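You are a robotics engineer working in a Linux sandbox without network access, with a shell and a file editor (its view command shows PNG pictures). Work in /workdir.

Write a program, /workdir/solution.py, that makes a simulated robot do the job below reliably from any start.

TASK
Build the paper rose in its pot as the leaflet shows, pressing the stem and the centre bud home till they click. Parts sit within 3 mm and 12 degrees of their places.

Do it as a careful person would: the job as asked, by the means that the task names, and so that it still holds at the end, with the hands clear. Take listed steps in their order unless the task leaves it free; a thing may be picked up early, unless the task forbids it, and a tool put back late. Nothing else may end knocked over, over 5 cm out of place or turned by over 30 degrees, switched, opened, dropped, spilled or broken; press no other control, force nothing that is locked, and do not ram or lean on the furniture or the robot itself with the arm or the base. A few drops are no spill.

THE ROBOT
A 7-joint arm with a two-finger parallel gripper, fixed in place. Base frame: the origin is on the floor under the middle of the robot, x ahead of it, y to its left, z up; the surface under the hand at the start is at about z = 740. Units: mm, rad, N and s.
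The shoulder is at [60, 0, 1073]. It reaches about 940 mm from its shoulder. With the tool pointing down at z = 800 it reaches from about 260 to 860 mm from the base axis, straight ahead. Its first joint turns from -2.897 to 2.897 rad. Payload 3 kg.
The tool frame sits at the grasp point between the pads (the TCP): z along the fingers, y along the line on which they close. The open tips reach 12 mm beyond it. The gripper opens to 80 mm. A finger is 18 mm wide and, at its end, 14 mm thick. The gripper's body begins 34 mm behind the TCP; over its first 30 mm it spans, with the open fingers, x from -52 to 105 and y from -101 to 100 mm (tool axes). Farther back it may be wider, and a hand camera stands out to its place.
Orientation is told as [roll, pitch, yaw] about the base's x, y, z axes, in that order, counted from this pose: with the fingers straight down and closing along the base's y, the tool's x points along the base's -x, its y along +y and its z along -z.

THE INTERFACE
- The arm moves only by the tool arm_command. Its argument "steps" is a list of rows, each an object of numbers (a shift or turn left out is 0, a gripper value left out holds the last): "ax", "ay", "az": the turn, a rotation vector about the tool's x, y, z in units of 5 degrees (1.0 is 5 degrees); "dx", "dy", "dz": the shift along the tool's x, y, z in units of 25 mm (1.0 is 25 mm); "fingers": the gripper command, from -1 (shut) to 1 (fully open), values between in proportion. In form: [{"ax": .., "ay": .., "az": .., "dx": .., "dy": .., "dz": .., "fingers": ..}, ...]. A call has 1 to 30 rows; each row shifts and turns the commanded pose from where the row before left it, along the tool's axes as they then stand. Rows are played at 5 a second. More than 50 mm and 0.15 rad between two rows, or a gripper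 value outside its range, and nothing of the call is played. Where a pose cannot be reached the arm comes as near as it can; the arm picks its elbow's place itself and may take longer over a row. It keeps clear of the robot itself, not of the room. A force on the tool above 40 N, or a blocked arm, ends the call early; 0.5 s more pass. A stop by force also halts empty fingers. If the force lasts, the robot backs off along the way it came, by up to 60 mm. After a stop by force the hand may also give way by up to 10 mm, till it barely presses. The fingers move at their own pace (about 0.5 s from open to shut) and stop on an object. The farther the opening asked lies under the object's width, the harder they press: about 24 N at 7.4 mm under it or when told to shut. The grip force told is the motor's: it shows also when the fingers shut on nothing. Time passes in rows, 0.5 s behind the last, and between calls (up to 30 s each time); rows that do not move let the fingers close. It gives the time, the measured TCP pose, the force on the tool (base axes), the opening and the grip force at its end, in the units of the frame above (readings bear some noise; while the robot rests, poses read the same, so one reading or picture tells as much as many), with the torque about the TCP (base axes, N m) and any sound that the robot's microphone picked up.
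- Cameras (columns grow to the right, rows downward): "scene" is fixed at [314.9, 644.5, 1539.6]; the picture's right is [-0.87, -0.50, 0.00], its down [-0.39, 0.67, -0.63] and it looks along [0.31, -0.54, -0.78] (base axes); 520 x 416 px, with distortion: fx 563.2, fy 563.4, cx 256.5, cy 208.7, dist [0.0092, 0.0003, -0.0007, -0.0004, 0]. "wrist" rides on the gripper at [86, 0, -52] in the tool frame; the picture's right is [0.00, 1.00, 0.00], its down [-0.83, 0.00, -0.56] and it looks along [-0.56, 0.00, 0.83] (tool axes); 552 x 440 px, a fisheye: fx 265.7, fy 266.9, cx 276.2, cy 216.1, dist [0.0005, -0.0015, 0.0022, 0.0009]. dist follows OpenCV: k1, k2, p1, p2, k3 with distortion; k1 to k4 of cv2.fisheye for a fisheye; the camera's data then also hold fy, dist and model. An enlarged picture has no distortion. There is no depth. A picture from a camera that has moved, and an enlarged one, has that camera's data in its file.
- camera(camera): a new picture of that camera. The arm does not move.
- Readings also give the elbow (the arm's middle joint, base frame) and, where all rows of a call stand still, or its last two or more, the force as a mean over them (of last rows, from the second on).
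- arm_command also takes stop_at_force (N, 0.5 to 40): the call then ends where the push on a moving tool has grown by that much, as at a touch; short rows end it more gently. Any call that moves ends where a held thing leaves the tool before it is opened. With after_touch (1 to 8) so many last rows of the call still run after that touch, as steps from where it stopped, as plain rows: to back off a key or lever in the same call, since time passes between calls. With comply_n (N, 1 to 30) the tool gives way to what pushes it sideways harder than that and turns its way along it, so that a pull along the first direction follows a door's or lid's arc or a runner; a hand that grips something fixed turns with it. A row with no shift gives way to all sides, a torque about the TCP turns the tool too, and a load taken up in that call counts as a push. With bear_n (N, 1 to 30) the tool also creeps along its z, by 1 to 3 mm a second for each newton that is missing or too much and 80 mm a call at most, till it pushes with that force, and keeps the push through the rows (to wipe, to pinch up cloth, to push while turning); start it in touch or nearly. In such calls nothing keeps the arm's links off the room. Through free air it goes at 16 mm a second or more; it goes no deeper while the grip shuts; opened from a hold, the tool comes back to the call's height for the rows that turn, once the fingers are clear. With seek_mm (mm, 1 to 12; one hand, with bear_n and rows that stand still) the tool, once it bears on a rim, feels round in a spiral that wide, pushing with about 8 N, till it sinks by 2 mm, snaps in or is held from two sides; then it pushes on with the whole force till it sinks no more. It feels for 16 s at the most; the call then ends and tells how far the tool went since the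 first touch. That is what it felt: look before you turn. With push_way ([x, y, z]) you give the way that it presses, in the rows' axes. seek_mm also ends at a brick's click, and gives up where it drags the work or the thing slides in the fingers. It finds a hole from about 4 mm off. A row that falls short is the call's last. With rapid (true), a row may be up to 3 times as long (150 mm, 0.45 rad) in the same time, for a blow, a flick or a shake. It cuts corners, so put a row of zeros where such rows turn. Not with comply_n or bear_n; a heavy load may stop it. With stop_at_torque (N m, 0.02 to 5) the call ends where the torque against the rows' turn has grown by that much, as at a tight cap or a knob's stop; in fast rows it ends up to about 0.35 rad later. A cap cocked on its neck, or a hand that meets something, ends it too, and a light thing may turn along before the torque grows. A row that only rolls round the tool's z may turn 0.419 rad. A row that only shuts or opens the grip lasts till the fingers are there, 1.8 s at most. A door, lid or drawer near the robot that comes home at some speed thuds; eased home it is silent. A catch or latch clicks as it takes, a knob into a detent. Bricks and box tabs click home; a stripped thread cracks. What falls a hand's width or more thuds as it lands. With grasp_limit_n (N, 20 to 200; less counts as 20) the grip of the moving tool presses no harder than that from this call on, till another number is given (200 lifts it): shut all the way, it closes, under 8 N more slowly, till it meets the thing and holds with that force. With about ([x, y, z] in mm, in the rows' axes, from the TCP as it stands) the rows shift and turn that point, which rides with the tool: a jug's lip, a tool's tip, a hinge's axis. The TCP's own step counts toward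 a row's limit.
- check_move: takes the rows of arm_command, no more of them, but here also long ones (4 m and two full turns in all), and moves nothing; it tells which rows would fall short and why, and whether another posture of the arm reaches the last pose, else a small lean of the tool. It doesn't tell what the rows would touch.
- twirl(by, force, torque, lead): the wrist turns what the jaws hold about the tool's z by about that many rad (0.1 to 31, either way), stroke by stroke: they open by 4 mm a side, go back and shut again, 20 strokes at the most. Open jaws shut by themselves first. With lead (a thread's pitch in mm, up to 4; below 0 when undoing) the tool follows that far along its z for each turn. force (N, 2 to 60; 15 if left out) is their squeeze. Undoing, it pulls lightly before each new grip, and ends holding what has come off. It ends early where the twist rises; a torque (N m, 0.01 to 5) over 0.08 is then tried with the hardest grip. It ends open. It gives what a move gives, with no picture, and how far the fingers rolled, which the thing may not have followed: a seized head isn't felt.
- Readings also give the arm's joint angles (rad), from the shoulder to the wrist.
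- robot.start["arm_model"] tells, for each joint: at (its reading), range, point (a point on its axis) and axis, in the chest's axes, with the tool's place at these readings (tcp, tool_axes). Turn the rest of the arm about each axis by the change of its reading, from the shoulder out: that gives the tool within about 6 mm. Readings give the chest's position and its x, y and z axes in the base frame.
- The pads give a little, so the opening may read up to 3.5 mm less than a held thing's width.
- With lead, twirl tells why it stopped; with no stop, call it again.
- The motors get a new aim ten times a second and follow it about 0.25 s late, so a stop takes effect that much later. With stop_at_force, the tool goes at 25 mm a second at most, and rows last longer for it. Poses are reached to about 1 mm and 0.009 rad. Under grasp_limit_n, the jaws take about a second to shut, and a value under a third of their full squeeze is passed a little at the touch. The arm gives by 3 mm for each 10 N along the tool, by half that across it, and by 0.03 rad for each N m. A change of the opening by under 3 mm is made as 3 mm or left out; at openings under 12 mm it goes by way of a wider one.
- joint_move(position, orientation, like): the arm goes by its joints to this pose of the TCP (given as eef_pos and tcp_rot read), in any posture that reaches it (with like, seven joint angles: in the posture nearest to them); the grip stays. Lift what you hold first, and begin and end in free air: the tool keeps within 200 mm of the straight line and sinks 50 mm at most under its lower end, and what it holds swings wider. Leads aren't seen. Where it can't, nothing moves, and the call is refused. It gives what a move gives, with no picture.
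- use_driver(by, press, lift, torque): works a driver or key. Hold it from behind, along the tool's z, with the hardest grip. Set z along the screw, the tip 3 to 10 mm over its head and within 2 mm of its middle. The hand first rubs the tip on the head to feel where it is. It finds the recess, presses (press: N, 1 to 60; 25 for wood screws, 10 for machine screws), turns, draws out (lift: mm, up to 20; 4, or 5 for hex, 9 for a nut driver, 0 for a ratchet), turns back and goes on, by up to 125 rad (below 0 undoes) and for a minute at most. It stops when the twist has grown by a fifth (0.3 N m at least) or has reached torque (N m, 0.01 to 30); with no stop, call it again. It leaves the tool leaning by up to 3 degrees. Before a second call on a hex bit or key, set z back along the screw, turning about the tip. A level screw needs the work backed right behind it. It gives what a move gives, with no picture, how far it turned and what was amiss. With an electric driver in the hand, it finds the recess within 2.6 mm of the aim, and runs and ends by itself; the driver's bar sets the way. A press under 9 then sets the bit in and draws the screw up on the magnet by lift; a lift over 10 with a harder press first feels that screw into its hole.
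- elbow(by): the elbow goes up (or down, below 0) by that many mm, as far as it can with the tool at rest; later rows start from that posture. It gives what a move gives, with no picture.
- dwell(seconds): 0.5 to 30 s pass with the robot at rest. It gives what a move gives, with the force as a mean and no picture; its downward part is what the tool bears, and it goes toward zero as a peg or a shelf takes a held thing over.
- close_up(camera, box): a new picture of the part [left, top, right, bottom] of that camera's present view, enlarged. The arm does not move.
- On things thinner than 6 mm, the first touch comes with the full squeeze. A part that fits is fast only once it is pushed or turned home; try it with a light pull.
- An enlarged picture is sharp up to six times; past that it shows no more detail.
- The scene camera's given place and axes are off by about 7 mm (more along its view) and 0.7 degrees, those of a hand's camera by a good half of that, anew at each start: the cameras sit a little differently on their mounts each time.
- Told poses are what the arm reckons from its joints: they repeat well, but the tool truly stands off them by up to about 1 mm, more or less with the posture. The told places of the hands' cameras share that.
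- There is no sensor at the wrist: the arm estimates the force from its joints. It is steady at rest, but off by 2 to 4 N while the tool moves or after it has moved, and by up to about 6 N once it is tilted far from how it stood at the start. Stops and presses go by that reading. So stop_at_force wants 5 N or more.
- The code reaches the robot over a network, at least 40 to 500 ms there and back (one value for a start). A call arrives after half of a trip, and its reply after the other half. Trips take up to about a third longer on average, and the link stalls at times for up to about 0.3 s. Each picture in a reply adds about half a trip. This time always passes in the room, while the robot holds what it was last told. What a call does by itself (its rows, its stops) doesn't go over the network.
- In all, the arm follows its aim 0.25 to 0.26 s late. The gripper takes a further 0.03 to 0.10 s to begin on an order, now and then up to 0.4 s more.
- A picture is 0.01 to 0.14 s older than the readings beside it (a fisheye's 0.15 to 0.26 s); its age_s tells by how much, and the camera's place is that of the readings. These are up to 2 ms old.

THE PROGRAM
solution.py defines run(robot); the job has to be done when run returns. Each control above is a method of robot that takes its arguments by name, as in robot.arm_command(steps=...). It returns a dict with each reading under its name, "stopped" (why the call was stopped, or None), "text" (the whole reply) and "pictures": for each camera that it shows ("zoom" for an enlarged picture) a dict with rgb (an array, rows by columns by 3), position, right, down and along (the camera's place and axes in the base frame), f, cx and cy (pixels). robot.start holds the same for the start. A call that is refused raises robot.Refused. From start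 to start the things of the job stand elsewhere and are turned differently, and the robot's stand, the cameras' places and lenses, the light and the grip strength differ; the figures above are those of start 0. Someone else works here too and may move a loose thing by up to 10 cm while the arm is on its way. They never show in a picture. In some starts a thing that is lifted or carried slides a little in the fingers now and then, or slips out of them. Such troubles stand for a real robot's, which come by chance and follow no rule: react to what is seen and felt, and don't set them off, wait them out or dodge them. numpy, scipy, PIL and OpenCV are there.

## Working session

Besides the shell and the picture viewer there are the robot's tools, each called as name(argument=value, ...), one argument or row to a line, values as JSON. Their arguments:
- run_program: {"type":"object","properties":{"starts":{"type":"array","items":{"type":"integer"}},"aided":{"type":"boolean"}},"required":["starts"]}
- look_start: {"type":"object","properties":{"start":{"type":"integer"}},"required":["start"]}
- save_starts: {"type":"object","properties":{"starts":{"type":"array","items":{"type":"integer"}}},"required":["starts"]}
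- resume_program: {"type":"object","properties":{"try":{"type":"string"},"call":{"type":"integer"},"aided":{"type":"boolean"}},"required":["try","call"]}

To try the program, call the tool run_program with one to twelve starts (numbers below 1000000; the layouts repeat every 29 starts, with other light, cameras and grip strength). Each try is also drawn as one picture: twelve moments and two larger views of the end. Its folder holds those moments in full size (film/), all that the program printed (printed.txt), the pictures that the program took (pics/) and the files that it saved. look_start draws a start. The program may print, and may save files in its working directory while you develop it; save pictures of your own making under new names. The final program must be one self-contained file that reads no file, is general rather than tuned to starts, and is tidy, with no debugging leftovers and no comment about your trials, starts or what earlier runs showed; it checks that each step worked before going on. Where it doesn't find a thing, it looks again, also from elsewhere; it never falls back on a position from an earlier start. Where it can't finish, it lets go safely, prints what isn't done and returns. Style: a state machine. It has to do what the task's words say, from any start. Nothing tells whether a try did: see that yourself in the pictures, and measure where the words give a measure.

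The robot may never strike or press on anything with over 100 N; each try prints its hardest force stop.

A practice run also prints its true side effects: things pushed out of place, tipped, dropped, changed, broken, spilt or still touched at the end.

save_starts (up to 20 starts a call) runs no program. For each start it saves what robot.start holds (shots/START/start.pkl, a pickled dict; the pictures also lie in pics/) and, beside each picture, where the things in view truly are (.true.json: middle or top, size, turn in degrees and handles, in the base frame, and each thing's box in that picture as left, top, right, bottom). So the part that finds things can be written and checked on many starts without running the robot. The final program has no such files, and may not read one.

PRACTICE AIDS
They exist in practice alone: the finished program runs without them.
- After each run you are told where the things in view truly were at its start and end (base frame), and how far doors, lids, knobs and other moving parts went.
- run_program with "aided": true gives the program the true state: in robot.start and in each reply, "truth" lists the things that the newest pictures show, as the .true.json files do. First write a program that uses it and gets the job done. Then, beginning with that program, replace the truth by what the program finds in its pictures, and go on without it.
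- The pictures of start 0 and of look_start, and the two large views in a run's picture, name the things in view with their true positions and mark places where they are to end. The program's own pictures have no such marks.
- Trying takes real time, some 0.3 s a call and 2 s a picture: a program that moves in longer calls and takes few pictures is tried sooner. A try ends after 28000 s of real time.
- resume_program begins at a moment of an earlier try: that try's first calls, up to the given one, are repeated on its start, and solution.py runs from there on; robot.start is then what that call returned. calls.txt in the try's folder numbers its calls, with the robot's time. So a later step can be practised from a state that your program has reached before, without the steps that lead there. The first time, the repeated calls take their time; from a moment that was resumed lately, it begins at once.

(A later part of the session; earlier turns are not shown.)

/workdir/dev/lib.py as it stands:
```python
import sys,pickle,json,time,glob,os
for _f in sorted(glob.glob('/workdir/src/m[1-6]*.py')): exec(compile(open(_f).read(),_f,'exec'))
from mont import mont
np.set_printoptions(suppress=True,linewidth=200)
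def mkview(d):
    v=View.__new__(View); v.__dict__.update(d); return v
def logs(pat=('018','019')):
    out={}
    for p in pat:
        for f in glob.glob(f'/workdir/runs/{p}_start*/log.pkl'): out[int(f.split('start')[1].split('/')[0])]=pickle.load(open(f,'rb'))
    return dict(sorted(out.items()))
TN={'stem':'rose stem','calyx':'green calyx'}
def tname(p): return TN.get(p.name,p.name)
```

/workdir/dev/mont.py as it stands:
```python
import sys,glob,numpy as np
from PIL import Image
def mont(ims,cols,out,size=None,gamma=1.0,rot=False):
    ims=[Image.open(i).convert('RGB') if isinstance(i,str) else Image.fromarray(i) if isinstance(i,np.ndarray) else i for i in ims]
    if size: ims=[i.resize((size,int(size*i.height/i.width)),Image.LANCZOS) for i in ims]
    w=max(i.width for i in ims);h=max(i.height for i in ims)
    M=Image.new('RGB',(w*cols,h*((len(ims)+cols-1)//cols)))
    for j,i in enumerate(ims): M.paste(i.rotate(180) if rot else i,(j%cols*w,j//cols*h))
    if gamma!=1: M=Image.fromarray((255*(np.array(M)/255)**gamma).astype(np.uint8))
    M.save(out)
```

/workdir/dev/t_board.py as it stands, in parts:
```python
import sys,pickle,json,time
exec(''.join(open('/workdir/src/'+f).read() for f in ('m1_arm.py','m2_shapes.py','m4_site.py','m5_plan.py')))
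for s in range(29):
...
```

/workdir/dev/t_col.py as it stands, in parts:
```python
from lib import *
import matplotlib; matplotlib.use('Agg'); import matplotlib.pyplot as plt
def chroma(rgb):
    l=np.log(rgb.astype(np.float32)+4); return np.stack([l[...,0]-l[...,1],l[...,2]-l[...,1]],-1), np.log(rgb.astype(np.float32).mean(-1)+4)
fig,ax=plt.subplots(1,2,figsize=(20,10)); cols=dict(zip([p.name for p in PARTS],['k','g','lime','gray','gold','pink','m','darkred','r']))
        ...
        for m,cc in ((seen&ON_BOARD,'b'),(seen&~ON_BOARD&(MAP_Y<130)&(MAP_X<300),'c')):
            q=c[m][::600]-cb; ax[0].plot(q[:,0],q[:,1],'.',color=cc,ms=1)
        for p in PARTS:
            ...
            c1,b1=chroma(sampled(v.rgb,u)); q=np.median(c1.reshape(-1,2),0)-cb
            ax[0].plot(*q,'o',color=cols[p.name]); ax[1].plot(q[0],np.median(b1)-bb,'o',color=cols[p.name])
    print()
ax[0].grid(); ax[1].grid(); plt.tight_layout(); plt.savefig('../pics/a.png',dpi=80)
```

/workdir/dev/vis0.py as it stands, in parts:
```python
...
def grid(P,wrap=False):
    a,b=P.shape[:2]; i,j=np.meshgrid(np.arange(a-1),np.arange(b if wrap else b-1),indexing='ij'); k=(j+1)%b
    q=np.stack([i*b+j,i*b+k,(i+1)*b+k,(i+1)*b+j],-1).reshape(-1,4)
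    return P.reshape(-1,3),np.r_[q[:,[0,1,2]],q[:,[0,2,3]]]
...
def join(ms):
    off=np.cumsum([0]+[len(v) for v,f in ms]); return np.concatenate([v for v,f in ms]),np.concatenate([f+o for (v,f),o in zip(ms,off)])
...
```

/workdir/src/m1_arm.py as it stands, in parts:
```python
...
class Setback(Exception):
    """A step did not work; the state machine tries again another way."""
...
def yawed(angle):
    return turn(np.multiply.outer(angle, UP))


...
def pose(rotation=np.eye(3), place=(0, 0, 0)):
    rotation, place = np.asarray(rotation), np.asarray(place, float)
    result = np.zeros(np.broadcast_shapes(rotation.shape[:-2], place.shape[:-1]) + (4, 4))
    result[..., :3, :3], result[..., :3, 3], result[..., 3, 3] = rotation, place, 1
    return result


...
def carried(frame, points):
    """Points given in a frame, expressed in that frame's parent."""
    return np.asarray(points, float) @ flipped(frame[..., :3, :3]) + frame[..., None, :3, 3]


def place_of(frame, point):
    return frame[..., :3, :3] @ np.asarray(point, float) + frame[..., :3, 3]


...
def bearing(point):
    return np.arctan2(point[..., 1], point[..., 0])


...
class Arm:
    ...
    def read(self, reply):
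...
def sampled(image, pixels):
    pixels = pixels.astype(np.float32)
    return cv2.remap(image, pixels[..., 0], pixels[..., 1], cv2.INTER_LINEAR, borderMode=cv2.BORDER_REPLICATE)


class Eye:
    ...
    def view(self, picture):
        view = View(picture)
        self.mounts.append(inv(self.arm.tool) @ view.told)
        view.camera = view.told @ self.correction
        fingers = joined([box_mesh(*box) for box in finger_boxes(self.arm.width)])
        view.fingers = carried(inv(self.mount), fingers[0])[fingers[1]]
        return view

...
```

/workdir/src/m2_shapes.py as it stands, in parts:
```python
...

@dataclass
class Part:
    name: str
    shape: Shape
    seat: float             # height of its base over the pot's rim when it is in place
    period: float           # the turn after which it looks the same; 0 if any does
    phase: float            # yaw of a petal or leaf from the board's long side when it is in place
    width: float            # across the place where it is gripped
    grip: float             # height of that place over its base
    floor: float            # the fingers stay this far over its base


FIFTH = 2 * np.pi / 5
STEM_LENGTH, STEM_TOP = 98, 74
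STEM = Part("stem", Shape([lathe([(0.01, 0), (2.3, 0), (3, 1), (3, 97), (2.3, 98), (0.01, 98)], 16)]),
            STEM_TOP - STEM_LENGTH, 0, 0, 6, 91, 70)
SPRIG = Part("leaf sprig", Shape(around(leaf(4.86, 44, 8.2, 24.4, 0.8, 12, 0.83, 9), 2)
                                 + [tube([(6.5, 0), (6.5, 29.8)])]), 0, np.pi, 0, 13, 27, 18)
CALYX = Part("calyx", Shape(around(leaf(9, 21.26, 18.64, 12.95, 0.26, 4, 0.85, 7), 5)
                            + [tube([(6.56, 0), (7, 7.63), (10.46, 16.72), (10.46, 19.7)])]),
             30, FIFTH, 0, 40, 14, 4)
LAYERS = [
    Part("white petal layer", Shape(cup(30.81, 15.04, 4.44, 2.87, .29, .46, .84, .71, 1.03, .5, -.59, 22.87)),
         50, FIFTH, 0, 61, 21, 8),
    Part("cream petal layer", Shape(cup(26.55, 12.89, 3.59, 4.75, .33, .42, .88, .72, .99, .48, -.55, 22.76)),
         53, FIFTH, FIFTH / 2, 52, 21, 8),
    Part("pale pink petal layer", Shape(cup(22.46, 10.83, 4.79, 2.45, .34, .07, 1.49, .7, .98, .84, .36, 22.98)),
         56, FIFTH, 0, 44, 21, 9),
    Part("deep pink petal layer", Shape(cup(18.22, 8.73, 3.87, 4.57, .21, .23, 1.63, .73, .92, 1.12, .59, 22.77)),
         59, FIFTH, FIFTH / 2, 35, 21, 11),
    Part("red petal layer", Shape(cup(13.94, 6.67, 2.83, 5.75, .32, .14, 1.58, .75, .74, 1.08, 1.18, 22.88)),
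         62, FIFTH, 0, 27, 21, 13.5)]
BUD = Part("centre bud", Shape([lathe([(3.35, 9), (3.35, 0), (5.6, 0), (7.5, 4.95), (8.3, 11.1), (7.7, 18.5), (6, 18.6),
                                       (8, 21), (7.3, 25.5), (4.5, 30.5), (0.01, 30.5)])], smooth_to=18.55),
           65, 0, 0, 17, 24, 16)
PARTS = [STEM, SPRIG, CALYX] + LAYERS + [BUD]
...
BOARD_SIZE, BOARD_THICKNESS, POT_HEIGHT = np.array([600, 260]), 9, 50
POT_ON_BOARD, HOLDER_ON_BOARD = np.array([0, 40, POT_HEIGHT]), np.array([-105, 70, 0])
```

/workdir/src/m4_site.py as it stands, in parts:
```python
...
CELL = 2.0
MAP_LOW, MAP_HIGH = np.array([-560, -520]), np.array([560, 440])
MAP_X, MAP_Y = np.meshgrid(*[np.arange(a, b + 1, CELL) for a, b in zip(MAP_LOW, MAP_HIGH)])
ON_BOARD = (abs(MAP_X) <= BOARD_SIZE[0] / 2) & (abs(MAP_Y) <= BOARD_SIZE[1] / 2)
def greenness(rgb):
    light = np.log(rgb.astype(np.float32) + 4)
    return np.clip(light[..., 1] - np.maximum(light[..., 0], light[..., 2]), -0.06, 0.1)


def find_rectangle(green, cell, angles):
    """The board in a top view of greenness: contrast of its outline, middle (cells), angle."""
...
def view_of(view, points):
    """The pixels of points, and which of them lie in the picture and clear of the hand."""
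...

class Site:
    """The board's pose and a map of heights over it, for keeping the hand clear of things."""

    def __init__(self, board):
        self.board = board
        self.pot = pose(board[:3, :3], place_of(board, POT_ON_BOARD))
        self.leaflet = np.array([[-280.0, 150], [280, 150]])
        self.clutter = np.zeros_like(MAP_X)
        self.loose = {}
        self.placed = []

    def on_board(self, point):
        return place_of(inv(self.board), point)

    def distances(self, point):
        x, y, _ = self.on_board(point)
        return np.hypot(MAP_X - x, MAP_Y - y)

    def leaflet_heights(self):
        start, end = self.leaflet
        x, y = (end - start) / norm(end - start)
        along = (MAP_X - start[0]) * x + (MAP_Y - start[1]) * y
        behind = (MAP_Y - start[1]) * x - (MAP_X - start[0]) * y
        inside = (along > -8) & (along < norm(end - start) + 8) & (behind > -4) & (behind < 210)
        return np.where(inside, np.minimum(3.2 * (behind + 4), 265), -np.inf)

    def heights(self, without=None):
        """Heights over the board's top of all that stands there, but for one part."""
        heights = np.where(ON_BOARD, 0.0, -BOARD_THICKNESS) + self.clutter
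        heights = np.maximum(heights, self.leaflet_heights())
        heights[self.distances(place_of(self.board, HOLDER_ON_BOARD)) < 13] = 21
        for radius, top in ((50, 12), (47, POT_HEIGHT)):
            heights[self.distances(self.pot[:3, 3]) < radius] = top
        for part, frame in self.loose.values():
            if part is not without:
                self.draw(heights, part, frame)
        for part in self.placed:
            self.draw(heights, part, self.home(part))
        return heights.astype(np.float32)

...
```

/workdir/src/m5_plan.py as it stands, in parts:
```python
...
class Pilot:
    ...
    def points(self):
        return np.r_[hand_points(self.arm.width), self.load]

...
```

View /workdir/pics/a.png

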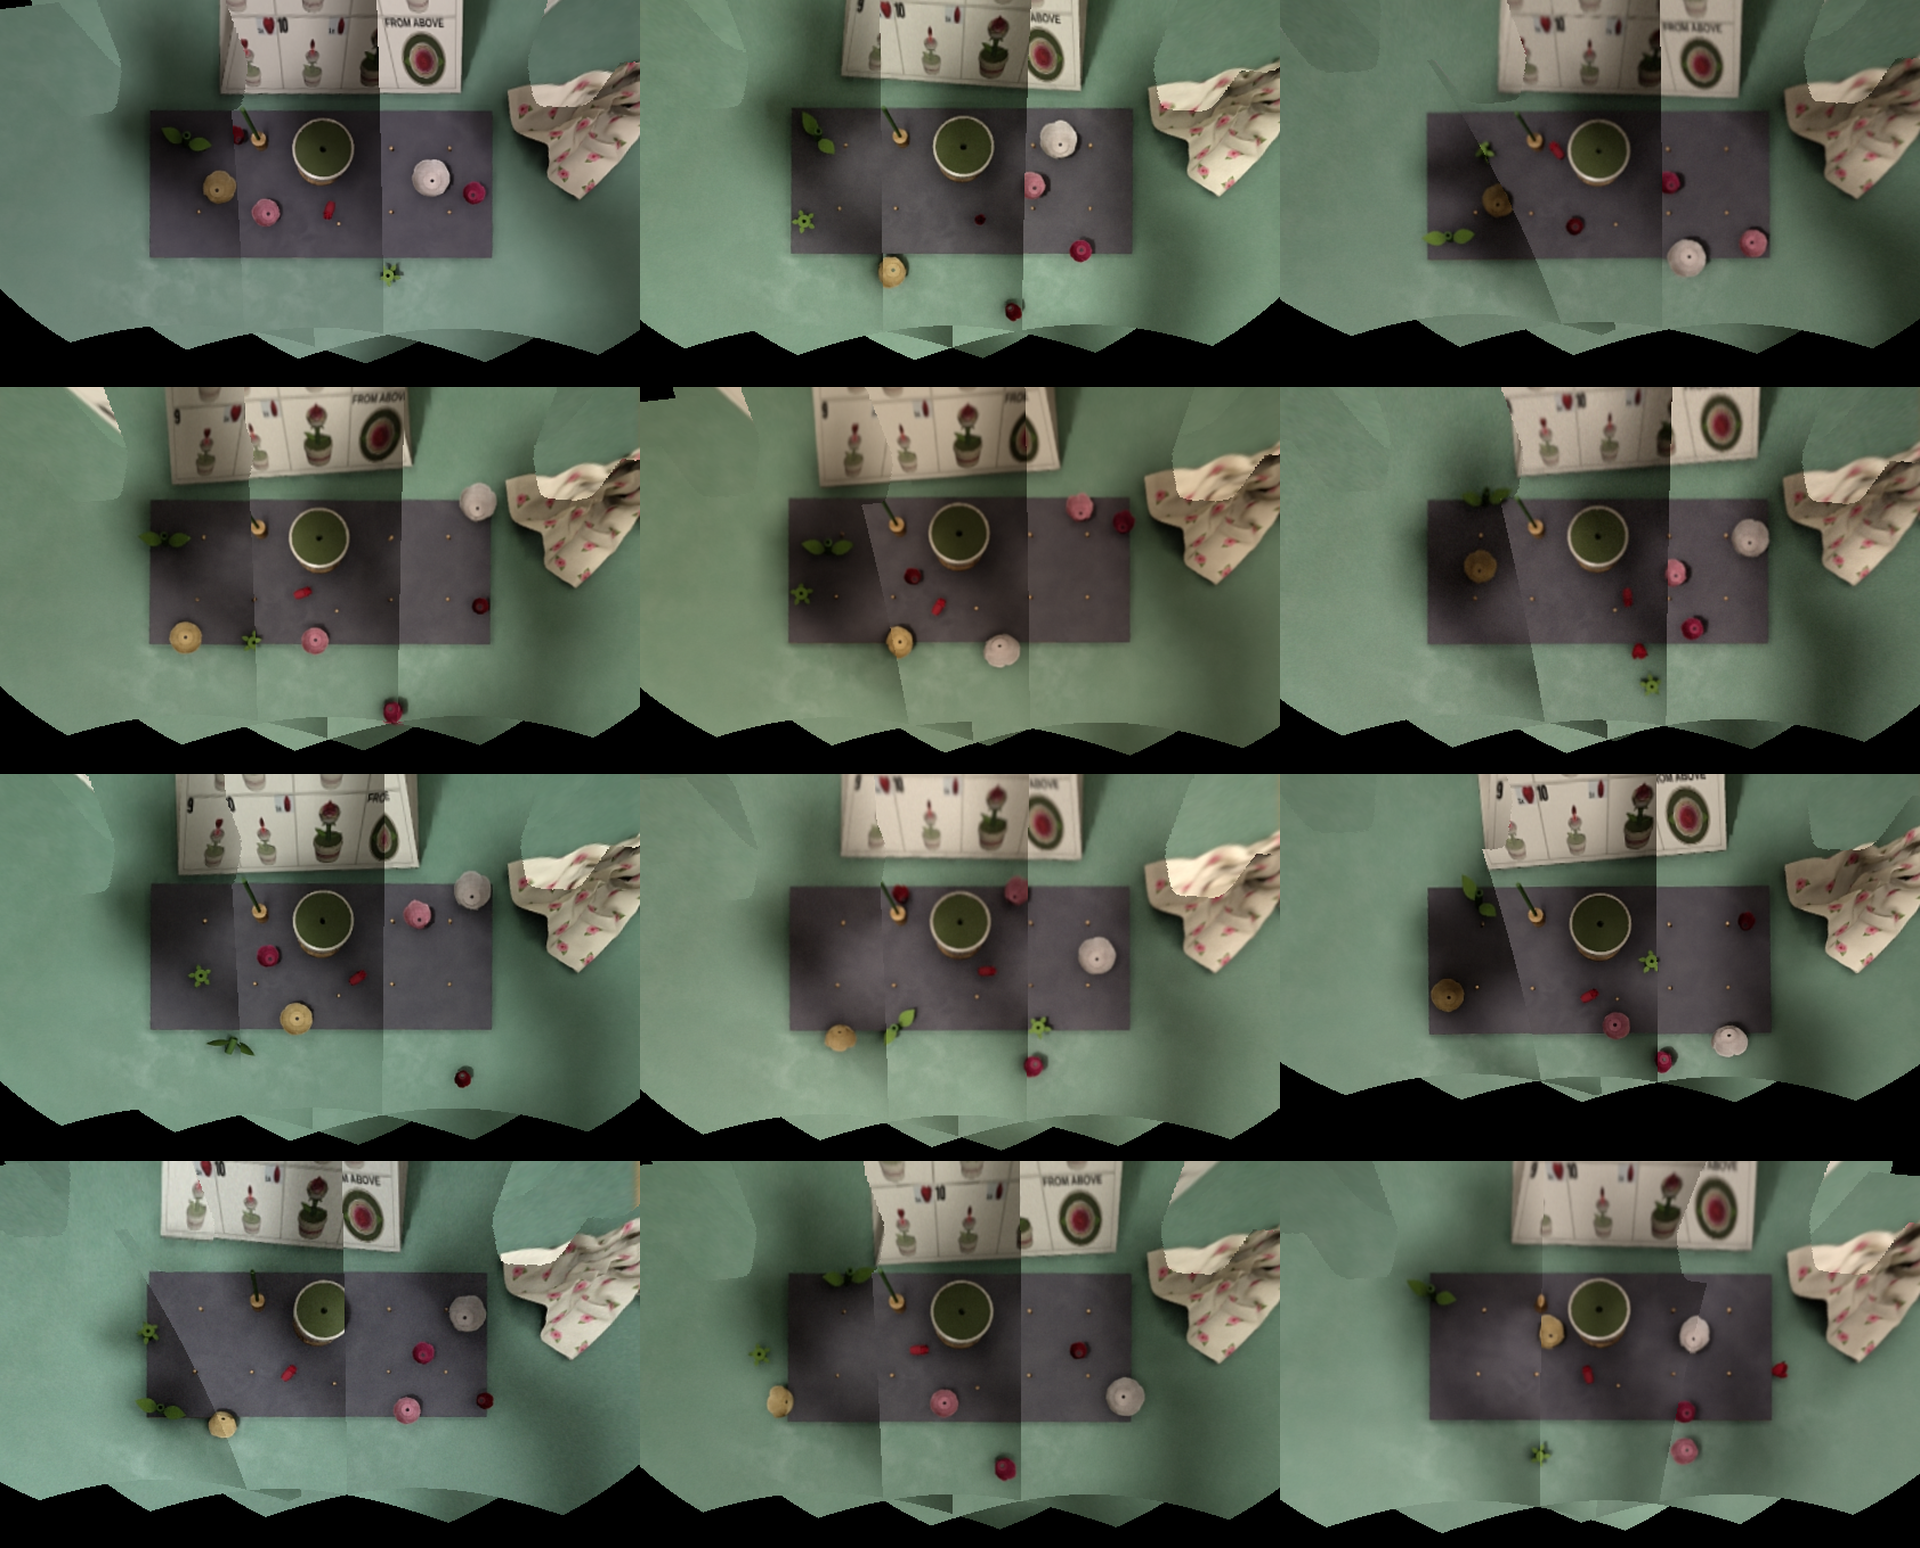

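```bash
cd /workdir/dev; cat >> lib.py <<'E'
class Plot:
    def __init__(s,x0,x1,y0,y1,n=700):
        s.r=(x0,x1,y0,y1); s.n=n; s.im=np.full((n,n,3),255,np.uint8)
        for v in np.arange(-4,4,.25):
            a=s.px(v,v); c=(150,150,150) if v%1==0 else (225,225,225)
            cv2.line(s.im,(a[0],0),(a[0],n),c); cv2.line(s.im,(0,a[1]),(n,a[1]),c); cv2.putText(s.im,'%g'%v,(a[0],n-4),0,.35,(0,0,0)); cv2.putText(s.im,'%g'%v,(0,a[1]),0,.35,(0,0,0))
    def px(s,x,y): x0,x1,y0,y1=s.r; return int((x-x0)/(x1-x0)*s.n),int((y1-y)/(y1-y0)*s.n)
    def dots(s,q,c,r=3):
        for x,y in np.reshape(q,(-1,2)): cv2.circle(s.im,s.px(x,y),r,c,-1)
COL=dict(zip([p.name for p in PARTS],[(0,0,0),(0,120,0),(0,255,0),(150,150,150),(230,190,0),(255,150,180),(220,0,200),(110,0,0),(255,0,0)]))
E
python - <<'E'
s=open('t_col.py').read()
s=s.replace("import matplotlib; matplotlib.use('Agg'); import matplotlib.pyplot as plt\n","")
s=s.replace(s[s.index("fig,ax="):s.index("for s,L")],"A=Plot(-.8,2.6,-1.6,1.2); Bp=Plot(-.8,2.6,-1.5,1.5)\n")
s=s.replace("ax[0].plot(q[:,0],q[:,1],'.',color=cc,ms=1)","A.dots(q,(0,0,255) if cc=='b' else (0,200,220),1)").replace("ax[0].plot(*q,'o',color=cols[p.name]); ax[1].plot(q[0],np.median(b1)-bb,'o',color=cols[p.name])","A.dots(q,COL[p.name]); Bp.dots([q[0],np.median(b1)-bb],COL[p.name])")
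s=s[:s.index("ax[0].grid()")]+"mont([A.im,Bp.im],2,'../pics/b.png')\n"
open('t_col.py','w').write(s)
E
python t_col.py
```

```text
0 [0.07 0.09] [-0.26 -0.2 ] 0.57 | 0 [0.07 0.09] [-0.25 -0.2 ] 0.41 | 0 [0.08 0.09] [-0.26 -0.2 ] 0.6 | 
1 [0.04 0.  ] [-0.24 -0.18] 0.39 | 1 [0.05 0.  ] [-0.24 -0.18] 0.52 | 1 [0.05 0.  ] [-0.24 -0.18] 0.48 | 
2 [0.1  0.03] [-0.27 -0.19] 0.54 | 2 [0.1  0.03] [-0.27 -0.2 ] 0.55 | 2 [0.09 0.03] [-0.26 -0.2 ] 0.44 | 
4 [0.07 0.01] [-0.25 -0.2 ] 0.31 | 4 [0.07 0.  ] [-0.26 -0.18] 0.56 | 4 [0.08 0.  ] [-0.26 -0.18] 0.52 | 
5 [ 0.13 -0.04] [-0.26 -0.2 ] 0.42 | 5 [ 0.14 -0.04] [-0.28 -0.19] 0.58 | 5 [ 0.14 -0.04] [-0.28 -0.19] 0.49 | 
8 [0.11 0.02] [-0.26 -0.19] 0.58 | 8 [0.11 0.01] [-0.27 -0.19] 0.53 | 8 [0.1  0.02] [-0.26 -0.2 ] 0.4 | 
10 [0.03 0.04] [-0.26 -0.2 ] 0.62 | 10 [0.02 0.04] [-0.26 -0.2 ] 0.41 | 10 [0.03 0.04] [-0.26 -0.2 ] 0.61 | 
11 [0.09 0.01] [-0.24 -0.18] 0.37 | 11 [0.09 0.01] [-0.25 -0.19] 0.5 | 11 [0.08 0.01] [-0.24 -0.19] 0.39 | 
12 [0.08 0.03] [-0.25 -0.2 ] 0.32 | 12 [0.09 0.03] [-0.26 -0.2 ] 0.47 | 12 [0.09 0.02] [-0.26 -0.19] 0.47 | 
16 [0.01 0.07] [-0.24 -0.19] 0.4 | 16 [0.01 0.07] [-0.24 -0.19] 0.49 | 16 [0.01 0.06] [-0.24 -0.19] 0.39 | 
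18 [0.05 0.01] [-0.25 -0.19] 0.31 | 18 [0.05 0.01] [-0.26 -0.2 ] 0.53 | 18 [0.05 0.01] [-0.26 -0.2 ] 0.44 | 
19 [0.08 0.04] [-0.25 -0.19] 0.37 | 19 [0.08 0.05] [-0.26 -0.2 ] 0.54 | 19 [0.08 0.05] [-0.25 -0.2 ] 0.44 | 
26 [ 0.1  -0.02] [-0.26 -0.19] 0.51 | 26 [ 0.09 -0.02] [-0.26 -0.2 ] 0.42 | 26 [ 0.1  -0.03] [-0.27 -0.19] 0.47 | 
28 [0.04 0.02] [-0.25 -0.2 ] 0.39 | 28 [0.05 0.02] [-0.26 -0.2 ] 0.51 | 28 [0.05 0.02] [-0.26 -0.19] 0.38 | 
```

View /workdir/pics/b.png

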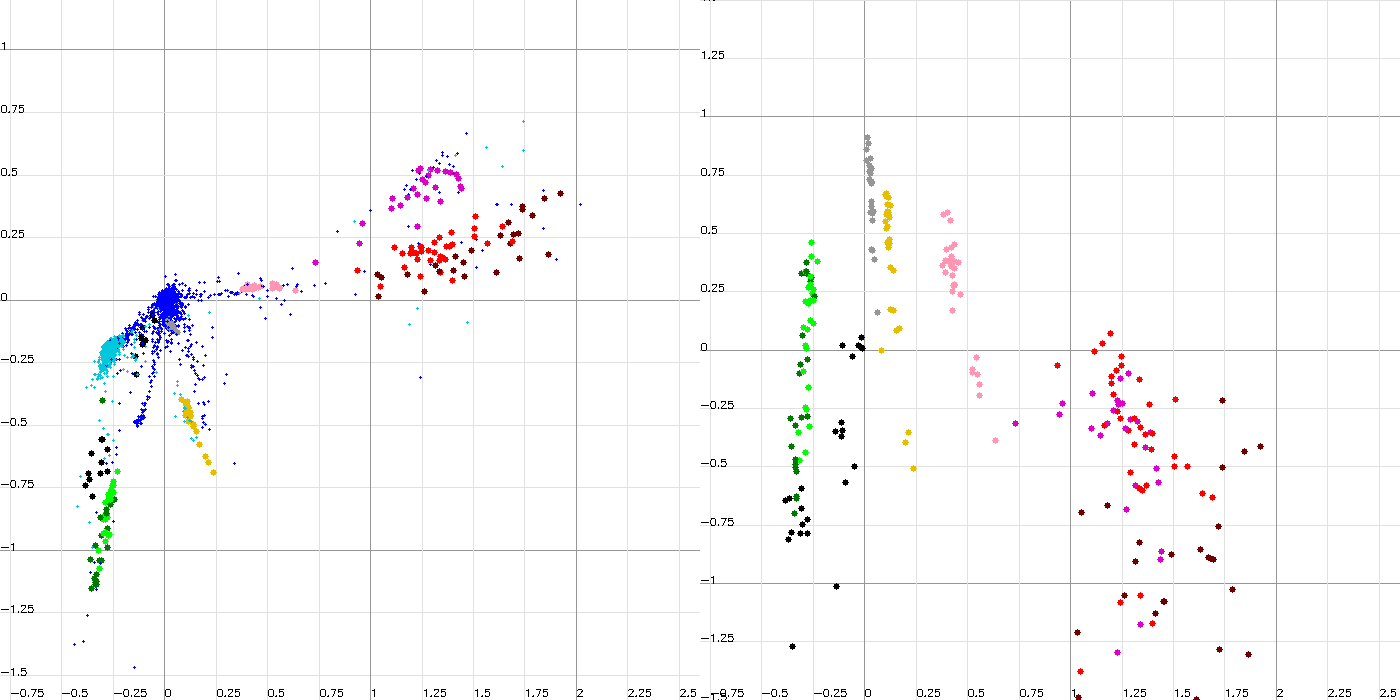

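```bash
cd /workdir/src; python - <<'E'
s=open('m2_shapes.py').read()
s=s.replace('''    floor: float            # the fingers stay this far over its base
''','''    floor: float            # the fingers stay this far over its base
    colour: str
    size: tuple             # length and breadth of its outline from above
''')
s=s.replace('''@dataclass
class Part''','''@dataclass(eq=False)
class Part''')
s=s.replace("0, 0, 6, 91, 70)",'0, 0, 6, 91, 70, "green", (100, 8))').replace("0, np.pi, 0, 13, 27, 18)",'0, np.pi, 0, 13, 27, 18, "green", (88, 25))').replace("30, FIFTH, 0, 40, 14, 4)",'30, FIFTH, 0, 40, 14, 4, "green", (39, 35))')
s=s.replace("61, 21, 8)",'61, 21, 8, "white", (62, 59))').replace("52, 21, 8)",'52, 21, 8, "cream", (55, 51))').replace("44, 21, 9)",'44, 21, 9, "pink", (47, 43))').replace("35, 21, 11)",'35, 21, 11, "magenta", (40, 36))').replace("27, 21, 13.5)",'27, 21, 13.5, "red", (31, 27))').replace("17, 24, 16)",'17, 24, 16, "red", (31, 18))')
open('m2_shapes.py','w').write(s)
s=open('m4_site.py').read()
s=s.replace("for part, frame in self.loose.values():","for part, frame in self.loose.items():")
s=s.replace('''        self.clutter = np.zeros_like(MAP_X)
''','''        self.clutter = np.zeros_like(MAP_X)
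        self.tint = np.zeros(2)
''')
s=s.replace('''class Site:
''','''def colours(rgb, tint):
    """Redness and blueness against the board's own colour, and brightness, all as logarithms."""
    rgb = rgb.astype(np.float32) + 4
    light = np.log(rgb)
    return light[..., 0] - light[..., 1] - tint[0], light[..., 2] - light[..., 1] - tint[1], np.log(rgb.mean(-1))


def colour_mask(colour, red, blue):
    if colour == "green":
        return (red < -0.17) & (blue < -0.48)
    if colour == "white":
        return (red > -0.04) & (red < 0.2) & (blue < -0.06) & (blue > -0.28)
    if colour == "cream":
        return (red > 0) & (red < 0.5) & (blue < -0.28)
    return (red > (0.25 if colour == "pink" else 0.55)) & (blue > -0.25)


@dataclass
class Blob:
    """A patch of one colour in a top view that may be a part."""
    colour: str
    place: np.ndarray
    size: np.ndarray
    heading: float
    hue: tuple
    doubt: float
    steepness: float

    def mismatch(self, part):
        red, blue = self.hue
        if self.colour != (part.colour if part.colour in ("green", "white", "cream") else "pink"):
            return 100.0
        hue = {"pink": max(red - 0.65, 0) / 0.1, "magenta": max(0.27 * red + 0.08 - blue, 0.8 - red, 0) / 0.1,
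               "red": max(blue - 0.25 * red, 0.8 - red, 0) / 0.1}.get(part.colour, 0)
        sizes = [part.size] + [(20, 18)] * (part is BUD)
        size = min(norm(np.log(self.size / size) / [0.14, 0.2]) for size in sizes)
        return min(np.hypot(size, hue) + self.doubt, 100.0)


class TopView:
    """A wide picture, redrawn over the map at the height of the board's top."""

    def __init__(self, view, board):
        self.view = view
        self.points = carried(board, np.stack([MAP_X, MAP_Y, 0 * MAP_X], -1))
        pixels, self.seen = view_of(view, self.points)
        self.rgb = sampled(view.rgb, pixels)
        rays = view.camera[:3, 3] - self.points
        self.steepness = self.seen * rays[..., 2] / norm(rays, axis=-1)

    def tint(self):
        red, blue, _ = colours(self.rgb[self.seen & ON_BOARD], (0, 0))
        return np.median(red), np.median(blue)

    def read_colours(self, tint):
        """Marks what is bare mat or bare board."""
        self.red, self.blue, light = colours(self.rgb, tint)
        mat = np.hypot(self.red + 0.26, self.blue + 0.2) < 0.13
        level = np.clip(40 * (light - 0.5 * mat), 0, 255).astype(np.uint8)
        self.bright = level - cv2.medianBlur(level, 61).astype(float) > 40 * 0.3
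        grey = np.hypot(self.red, self.blue) < 0.17
        board = grey & ON_BOARD & ~(self.bright & (self.blue < -0.05))
        edge = ndimage.binary_dilation(ON_BOARD, iterations=3) & ~ndimage.binary_erosion(ON_BOARD, iterations=3)
        mixed = edge & (self.red < 0.1) & (abs(self.blue - 0.77 * self.red) < 0.11)
        self.bare = mat | board | mixed

    def blobs(self):
        for colour in ("green", "white", "cream", "pink"):
            mask = colour_mask(colour, self.red, self.blue) & (self.steepness > 0.55)
            if colour == "white":
                mask = ndimage.binary_closing(mask & ~self.bare, iterations=2)
            if colour != "green":
                mask = ndimage.binary_opening(mask, iterations=2)
            labels, _ = ndimage.label(ndimage.binary_dilation(mask, iterations=1 + (colour == "green")))
            for index, box in enumerate(ndimage.find_objects(labels), 1):
                box = tuple(slice(max(side.start - 5, 0), side.stop + 5) for side in box)
                grown = labels[box] == index
                own = grown & mask[box]
                if not 25 < own.sum() < 2000:
                    continue
                ring = ndimage.binary_dilation(grown, iterations=4) & ~ndimage.binary_dilation(grown, iterations=1)
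                doubt = 6 * (~self.bare[box][ring]).mean() + 6 * (~self.seen[box][ring]).mean()
                cells = np.c_[MAP_X[box][own], MAP_Y[box][own]]
                axes = np.linalg.eigh(np.cov(cells.T))[1][:, ::-1]
                steepness = self.steepness[box][own].mean()
                place = self.points[box][own].mean(0)
                ray = self.view.camera[:3, 3] - place
                place = place + ray / ray[2] * (12 - BOARD_THICKNESS * (not ON_BOARD[box][own].any()))
                yield Blob(colour, place, np.ptp(cells @ axes, axis=0) + 1, bearing(axes[:, 0]),
                           (np.median(self.red[box][own]), np.median(self.blue[box][own])), doubt, steepness)


def leaflet_edge(covered):
    """The ends of the leaflet's foot: the longest straight front of what stands behind the board, or None."""
    behind = ndimage.binary_opening(covered & (MAP_Y > BOARD_SIZE[1] / 2 + 4), np.ones((15, 3)))
    x, y = MAP_X[0], np.where(behind.any(0), MAP_Y[behind.argmax(0), 0], np.nan)
    best = []
    for i in range(0, len(x) - 100, 5):
        slope = (y[i + 100] - y[i]) / (x[i + 100] - x[i])
        on_line = abs(y[i] + slope * (x - x[i]) - y) < 4
        runs, _ = ndimage.label(ndimage.binary_closing(on_line, iterations=12) | on_line)
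        chosen = np.flatnonzero(on_line & (runs == runs[i]))
        best = max(best, chosen, key=len)
    if len(best) * CELL < 280:
        return None
    ends = x[best[[0, -1]]]
    return np.c_[ends, np.polyval(np.polyfit(x[best], y[best], 1), ends)]


class Site:
''')
s=s.replace('''    def __init__(self, board):
        self.board = board
        self.pot = pose(board[:3, :3], place_of(board, POT_ON_BOARD))
''','''    def __init__(self, board):
        self.set_board(board)
''')
s=s.replace('''    def on_board(self, point):
''','''    def set_board(self, board):
        self.board = board
        self.pot = pose(board[:3, :3], place_of(board, POT_ON_BOARD))

    def trace_board(self, views):
        """Improves the board's pose from wide pictures taken over it."""
        tops = [TopView(view, self.board) for view in views]
        weights = [top.steepness ** 8 for top in tops]
        green = sum(greenness(top.rgb) * weight for top, weight in zip(tops, weights)) / (sum(weights) + 1e-9)
        contrast, spot, angle = find_rectangle(green.astype(np.float32), CELL, rad(np.arange(-5, 5.1, 0.5)))
        if contrast < 0.05:
            raise Setback("the board is not where it seemed to be")
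        self.set_board(self.board @ pose(yawed(angle), np.r_[MAP_LOW + CELL * spot, 0]))

    def survey(self, views):
        """Maps the leaflet and other clutter from wide pictures; returns the blobs that may be parts."""
        tops = [TopView(view, self.board) for view in views]
        self.tint = np.array(max(tops, key=lambda top: top.steepness[ON_BOARD].sum()).tint())
        for top in tops:
            top.read_colours(self.tint)
        steepness = np.array([top.steepness for top in tops])
        covered = ~np.take_along_axis(np.array([top.bare for top in tops]), steepness.argmax(0)[None], 0)[0]
        self.known = steepness.max(0) > 0.55
        self.covered = covered & self.known
        edge = leaflet_edge(self.covered)
        if edge is not None:
            self.leaflet = edge
        blobs = []
        found = [blob for top in tops for blob in top.blobs() if not self.is_rose(blob, top.view)]
        for blob in sorted(found, key=lambda blob: blob.doubt - 8 * blob.steepness):
            if all(norm((blob.place - other.place)[:2]) > 22 or blob.colour != other.colour for other in blobs):
                blobs.append(blob)
        return blobs

    def is_rose(self, blob, view):
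        """Whether the line of sight to the blob passes through the pot or what stands in it."""
        ray = view.camera[:3, 3] - blob.place
        top = 90 if self.placed else 0
        heights = self.pot[2, 3] + np.linspace(-POT_HEIGHT + 10, top, 12) - blob.place[2]
        offsets = norm((blob.place + np.outer(heights / ray[2], ray) - self.pot[:3, 3])[:, :2], axis=1)
        return (offsets < np.where(heights < POT_HEIGHT, 44, 5 + 26 * (len(self.placed) > 3))).any()

    def map_clutter(self):
        """Gives heights to all that the survey saw, but for the parts and fixtures that have their own."""
        covered = self.covered & (self.distances(self.pot[:3, 3]) > 62 + 25 * bool(self.placed))
        covered &= ~ndimage.binary_dilation(np.isfinite(self.leaflet_heights()), iterations=3)
        for part, frame in self.loose.items():
            covered &= self.distances(place_of(frame, part.shape.middle)) > min(part.size[0], 88) / 2 + 7
        covered = ndimage.binary_opening(covered, np.ones((2, 2)))
        depth = ndimage.distance_transform_edt(covered) * CELL
        self.clutter = np.where(covered, np.clip(1.5 * depth + 4, 11, 85), 0)

    def on_board(self, point):
''')
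s=s.replace('''        self.tint = np.zeros(2)
''','''        self.covered = self.known = np.zeros_like(ON_BOARD)
        self.tint = np.zeros(2)
''')
open('m4_site.py','w').write(s)
E
cat > ../dev/t_sur.py <<'E'
from lib import *
from scipy.optimize import linear_sum_assignment
ims=[]
for s,L in logs().items():
    views=[mkview(d) for d in L['over']]; site=Site(L['board0']); t0=time.time()
    site.trace_board(views); blobs=site.survey(views)
    parts=PARTS[1:]; C=np.array([[b.mismatch(p) for b in blobs] for p in parts]); r,c=linear_sum_assignment(C)
    o=[]
    for i,j in zip(r,c):
        p=parts[i]; b=blobs[j]; t=L['truth'][tname(p)]; e=norm((b.place-t['centre'])[:2]); others=np.delete(C[i],j).min()
        o.append('%s %.1f/%.1f e%d%s'%(p.name[:2],C[i,j],others,e,'!!!' if e>15 else '')+(' %s %s d%.1f'%(b.size.round(),np.round(b.hue,2),b.doubt) if C[i,j]>2.5 else ''))
        site.loose[p]=pose(yawed(b.heading)@site.board[:3,:3],b.place-p.shape.middle)
    site.map_clutter(); lf=L['truth']['rose leaflet']
    print(s,(inv(L['board'])@site.board)[:2,3].round(),site.leaflet.round().tolist(),site.on_board(lf['centre']).round()[:2],len(blobs),round(time.time()-t0,1),' | '.join(o))
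    h=site.heights(); im=cv2.applyColorMap(np.clip(np.sqrt(h+9)*20,0,255).astype(np.uint8),cv2.COLORMAP_TURBO)[...,::-1]; im=im.copy(); im[~site.known]//=2
    ims.append(np.ascontiguousarray(im[::-1][60:400]))
mont(ims[:12],3,'../pics/a.png',size=640)
E
cd ../dev; python t_sur.py
```

```text
0 [ 2. -3.] [[-176.0, 161.0], [244.0, 162.0]] [ 32. 262.] 37 1.1 le 1.0/6.3 e3 | ca 0.3/6.2 e5 | wh 0.8/10.8 e2 | cr 0.9/5.8 e4 | pa 0.8/5.3 e1 | de 0.7/3.3 e3 | re 1.4/1.9 e3 | ce 1.1/3.0 e2
1 [2. 2.] [[-212.0, 184.0], [208.0, 162.0]] [ -2. 270.] 30 0.8 le 0.8/6.3 e9 | ca 0.4/6.5 e8 | wh 0.7/11.1 e9 | cr 0.5/5.2 e7 | pa 0.8/5.4 e6 | de 0.7/4.7 e5 | re 0.6/3.3 e6 | ce 0.5/2.5 e6
2 [-3. -4.] [[-174.0, 167.0], [246.0, 154.0]] [ 43. 262.] 36 0.6 le 0.3/5.9 e5 | ca 0.4/6.3 e6 | wh 0.6/10.0 e7 | cr 1.7/5.7 e2 | pa 1.0/4.6 e2 | de 1.5/3.4 e6 | re 0.9/2.8 e3 | ce 2.7/2.9 e5 [37. 21.] [1.12 0.14] d1.1
4 [ 2. -5.] [[-260.0, 158.0], [160.0, 186.0]] [-59. 279.] 34 0.6 le 0.5/6.3 e1 | ca 0.5/6.2 e3 | wh 0.6/9.2 e1 | cr 0.6/5.5 e2 | pa 0.5/6.7 e1 | de 1.8/3.6 e5 | re 0.7/1.9 e1 | ce 1.1/2.3 e3
5 [ 0. -1.] [[-244.0, 148.0], [174.0, 181.0]] [-42. 265.] 39 0.7 le 1.0/6.0 e3 | ca 0.5/6.2 e2 | wh 0.5/9.8 e2 | cr 0.9/5.2 e3 | pa 1.1/6.0 e3 | de 1.0/3.3 e5 | re 0.8/1.4 e4 | ce 1.0/2.7 e1
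8 [-2. -2.] [[-142.0, 168.0], [274.0, 199.0]] [ 66. 287.] 31 0.6 le 2.0/6.6 e3 | ca 0.6/6.5 e1 | wh 0.6/8.3 e4 | cr 1.6/5.4 e4 | pa 1.1/4.6 e4 | de 0.9/3.8 e3 | re 0.4/1.5 e5 | ce 1.3/2.0 e5
10 [2. 1.] [[-248.0, 146.0], [172.0, 157.0]] [-44. 250.] 32 0.7 le 1.4/6.1 e4 | ca 0.5/5.0 e5 | wh 0.8/12.5 e7 | cr 0.6/5.5 e2 | pa 0.7/5.5 e4 | de 0.9/4.0 e4 | re 0.9/1.8 e4 | ce 1.2/2.6 e1
11 [-1. -1.] [[-206.0, 180.0], [214.0, 172.0]] [  7. 281.] 25 0.7 le 0.3/6.1 e0 | ca 0.1/6.3 e3 | wh 0.5/9.8 e2 | cr 0.4/5.7 e3 | pa 1.5/4.6 e0 | de 0.4/4.0 e2 | re 3.1/1.5 e1 [36. 30.] [1.2  0.12] d1.9 | ce 1.2/4.0 e2
12 [-2. -5.] [[-196.0, 160.0], [222.0, 194.0]] [  9. 281.] 38 0.7 le 1.0/6.3 e4 | ca 0.6/6.3 e3 | wh 0.4/9.7 e8 | cr 1.0/5.4 e3 | pa 0.8/6.5 e4 | de 0.6/3.4 e9 | re 1.6/1.8 e0 | ce 1.0/3.3 e5
16 [-3. -4.] [[-274.0, 195.0], [144.0, 167.0]] [-55. 284.] 30 0.7 le 0.7/6.1 e5 | ca 0.3/6.4 e4 | wh 1.2/11.3 e4 | cr 0.6/5.4 e5 | pa 0.3/5.5 e4 | de 0.6/3.8 e4 | re 0.7/1.7 e3 | ce 0.8/2.7 e4
18 [ 0. -7.] [[-146.0, 147.0], [274.0, 170.0]] [ 57. 261.] 34 0.7 le 1.8/6.0 e2 | ca 0.7/7.0 e5 | wh 0.7/9.8 e7 | cr 0.6/5.3 e7 | pa 0.8/6.1 e7 | de 0.4/3.2 e12 | re 0.9/1.5 e3 | ce 1.3/2.8 e6
19 [ 1. -6.] [[-156.0, 184.0], [266.0, 172.0]] [ 57. 282.] 35 0.7 le 0.8/6.5 e2 | ca 0.4/6.4 e4 | wh 0.8/8.2 e2 | cr 4.5/4.5 e11 [101.  61.] [ 0.13 -0.46] d0.1 | pa 0.7/5.7 e5 | de 0.8/3.4 e2 | re 0.3/1.5 e6 | ce 1.4/2.3 e4
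26 [-0.  2.] [[-190.0, 156.0], [230.0, 182.0]] [ 15. 265.] 30 0.7 le 0.6/6.3 e6 | ca 0.3/6.2 e5 | wh 1.6/10.3 e4 | cr 0.2/5.3 e3 | pa 0.2/5.3 e2 | de 1.0/3.4 e7 | re 1.2/1.6 e5 | ce 1.3/2.9 e3
28 [ 2. -1.] [[-264.0, 187.0], [156.0, 163.0]] [-51. 284.] 28 0.7 le 1.3/6.4 e9 | ca 0.4/4.9 e4 | wh 0.3/13.2 e2 | cr 0.8/5.9 e3 | pa 0.8/5.4 e4 | de 1.0/3.5 e4 | re 0.5/2.1 e2 | ce 1.1/2.5 e2
```

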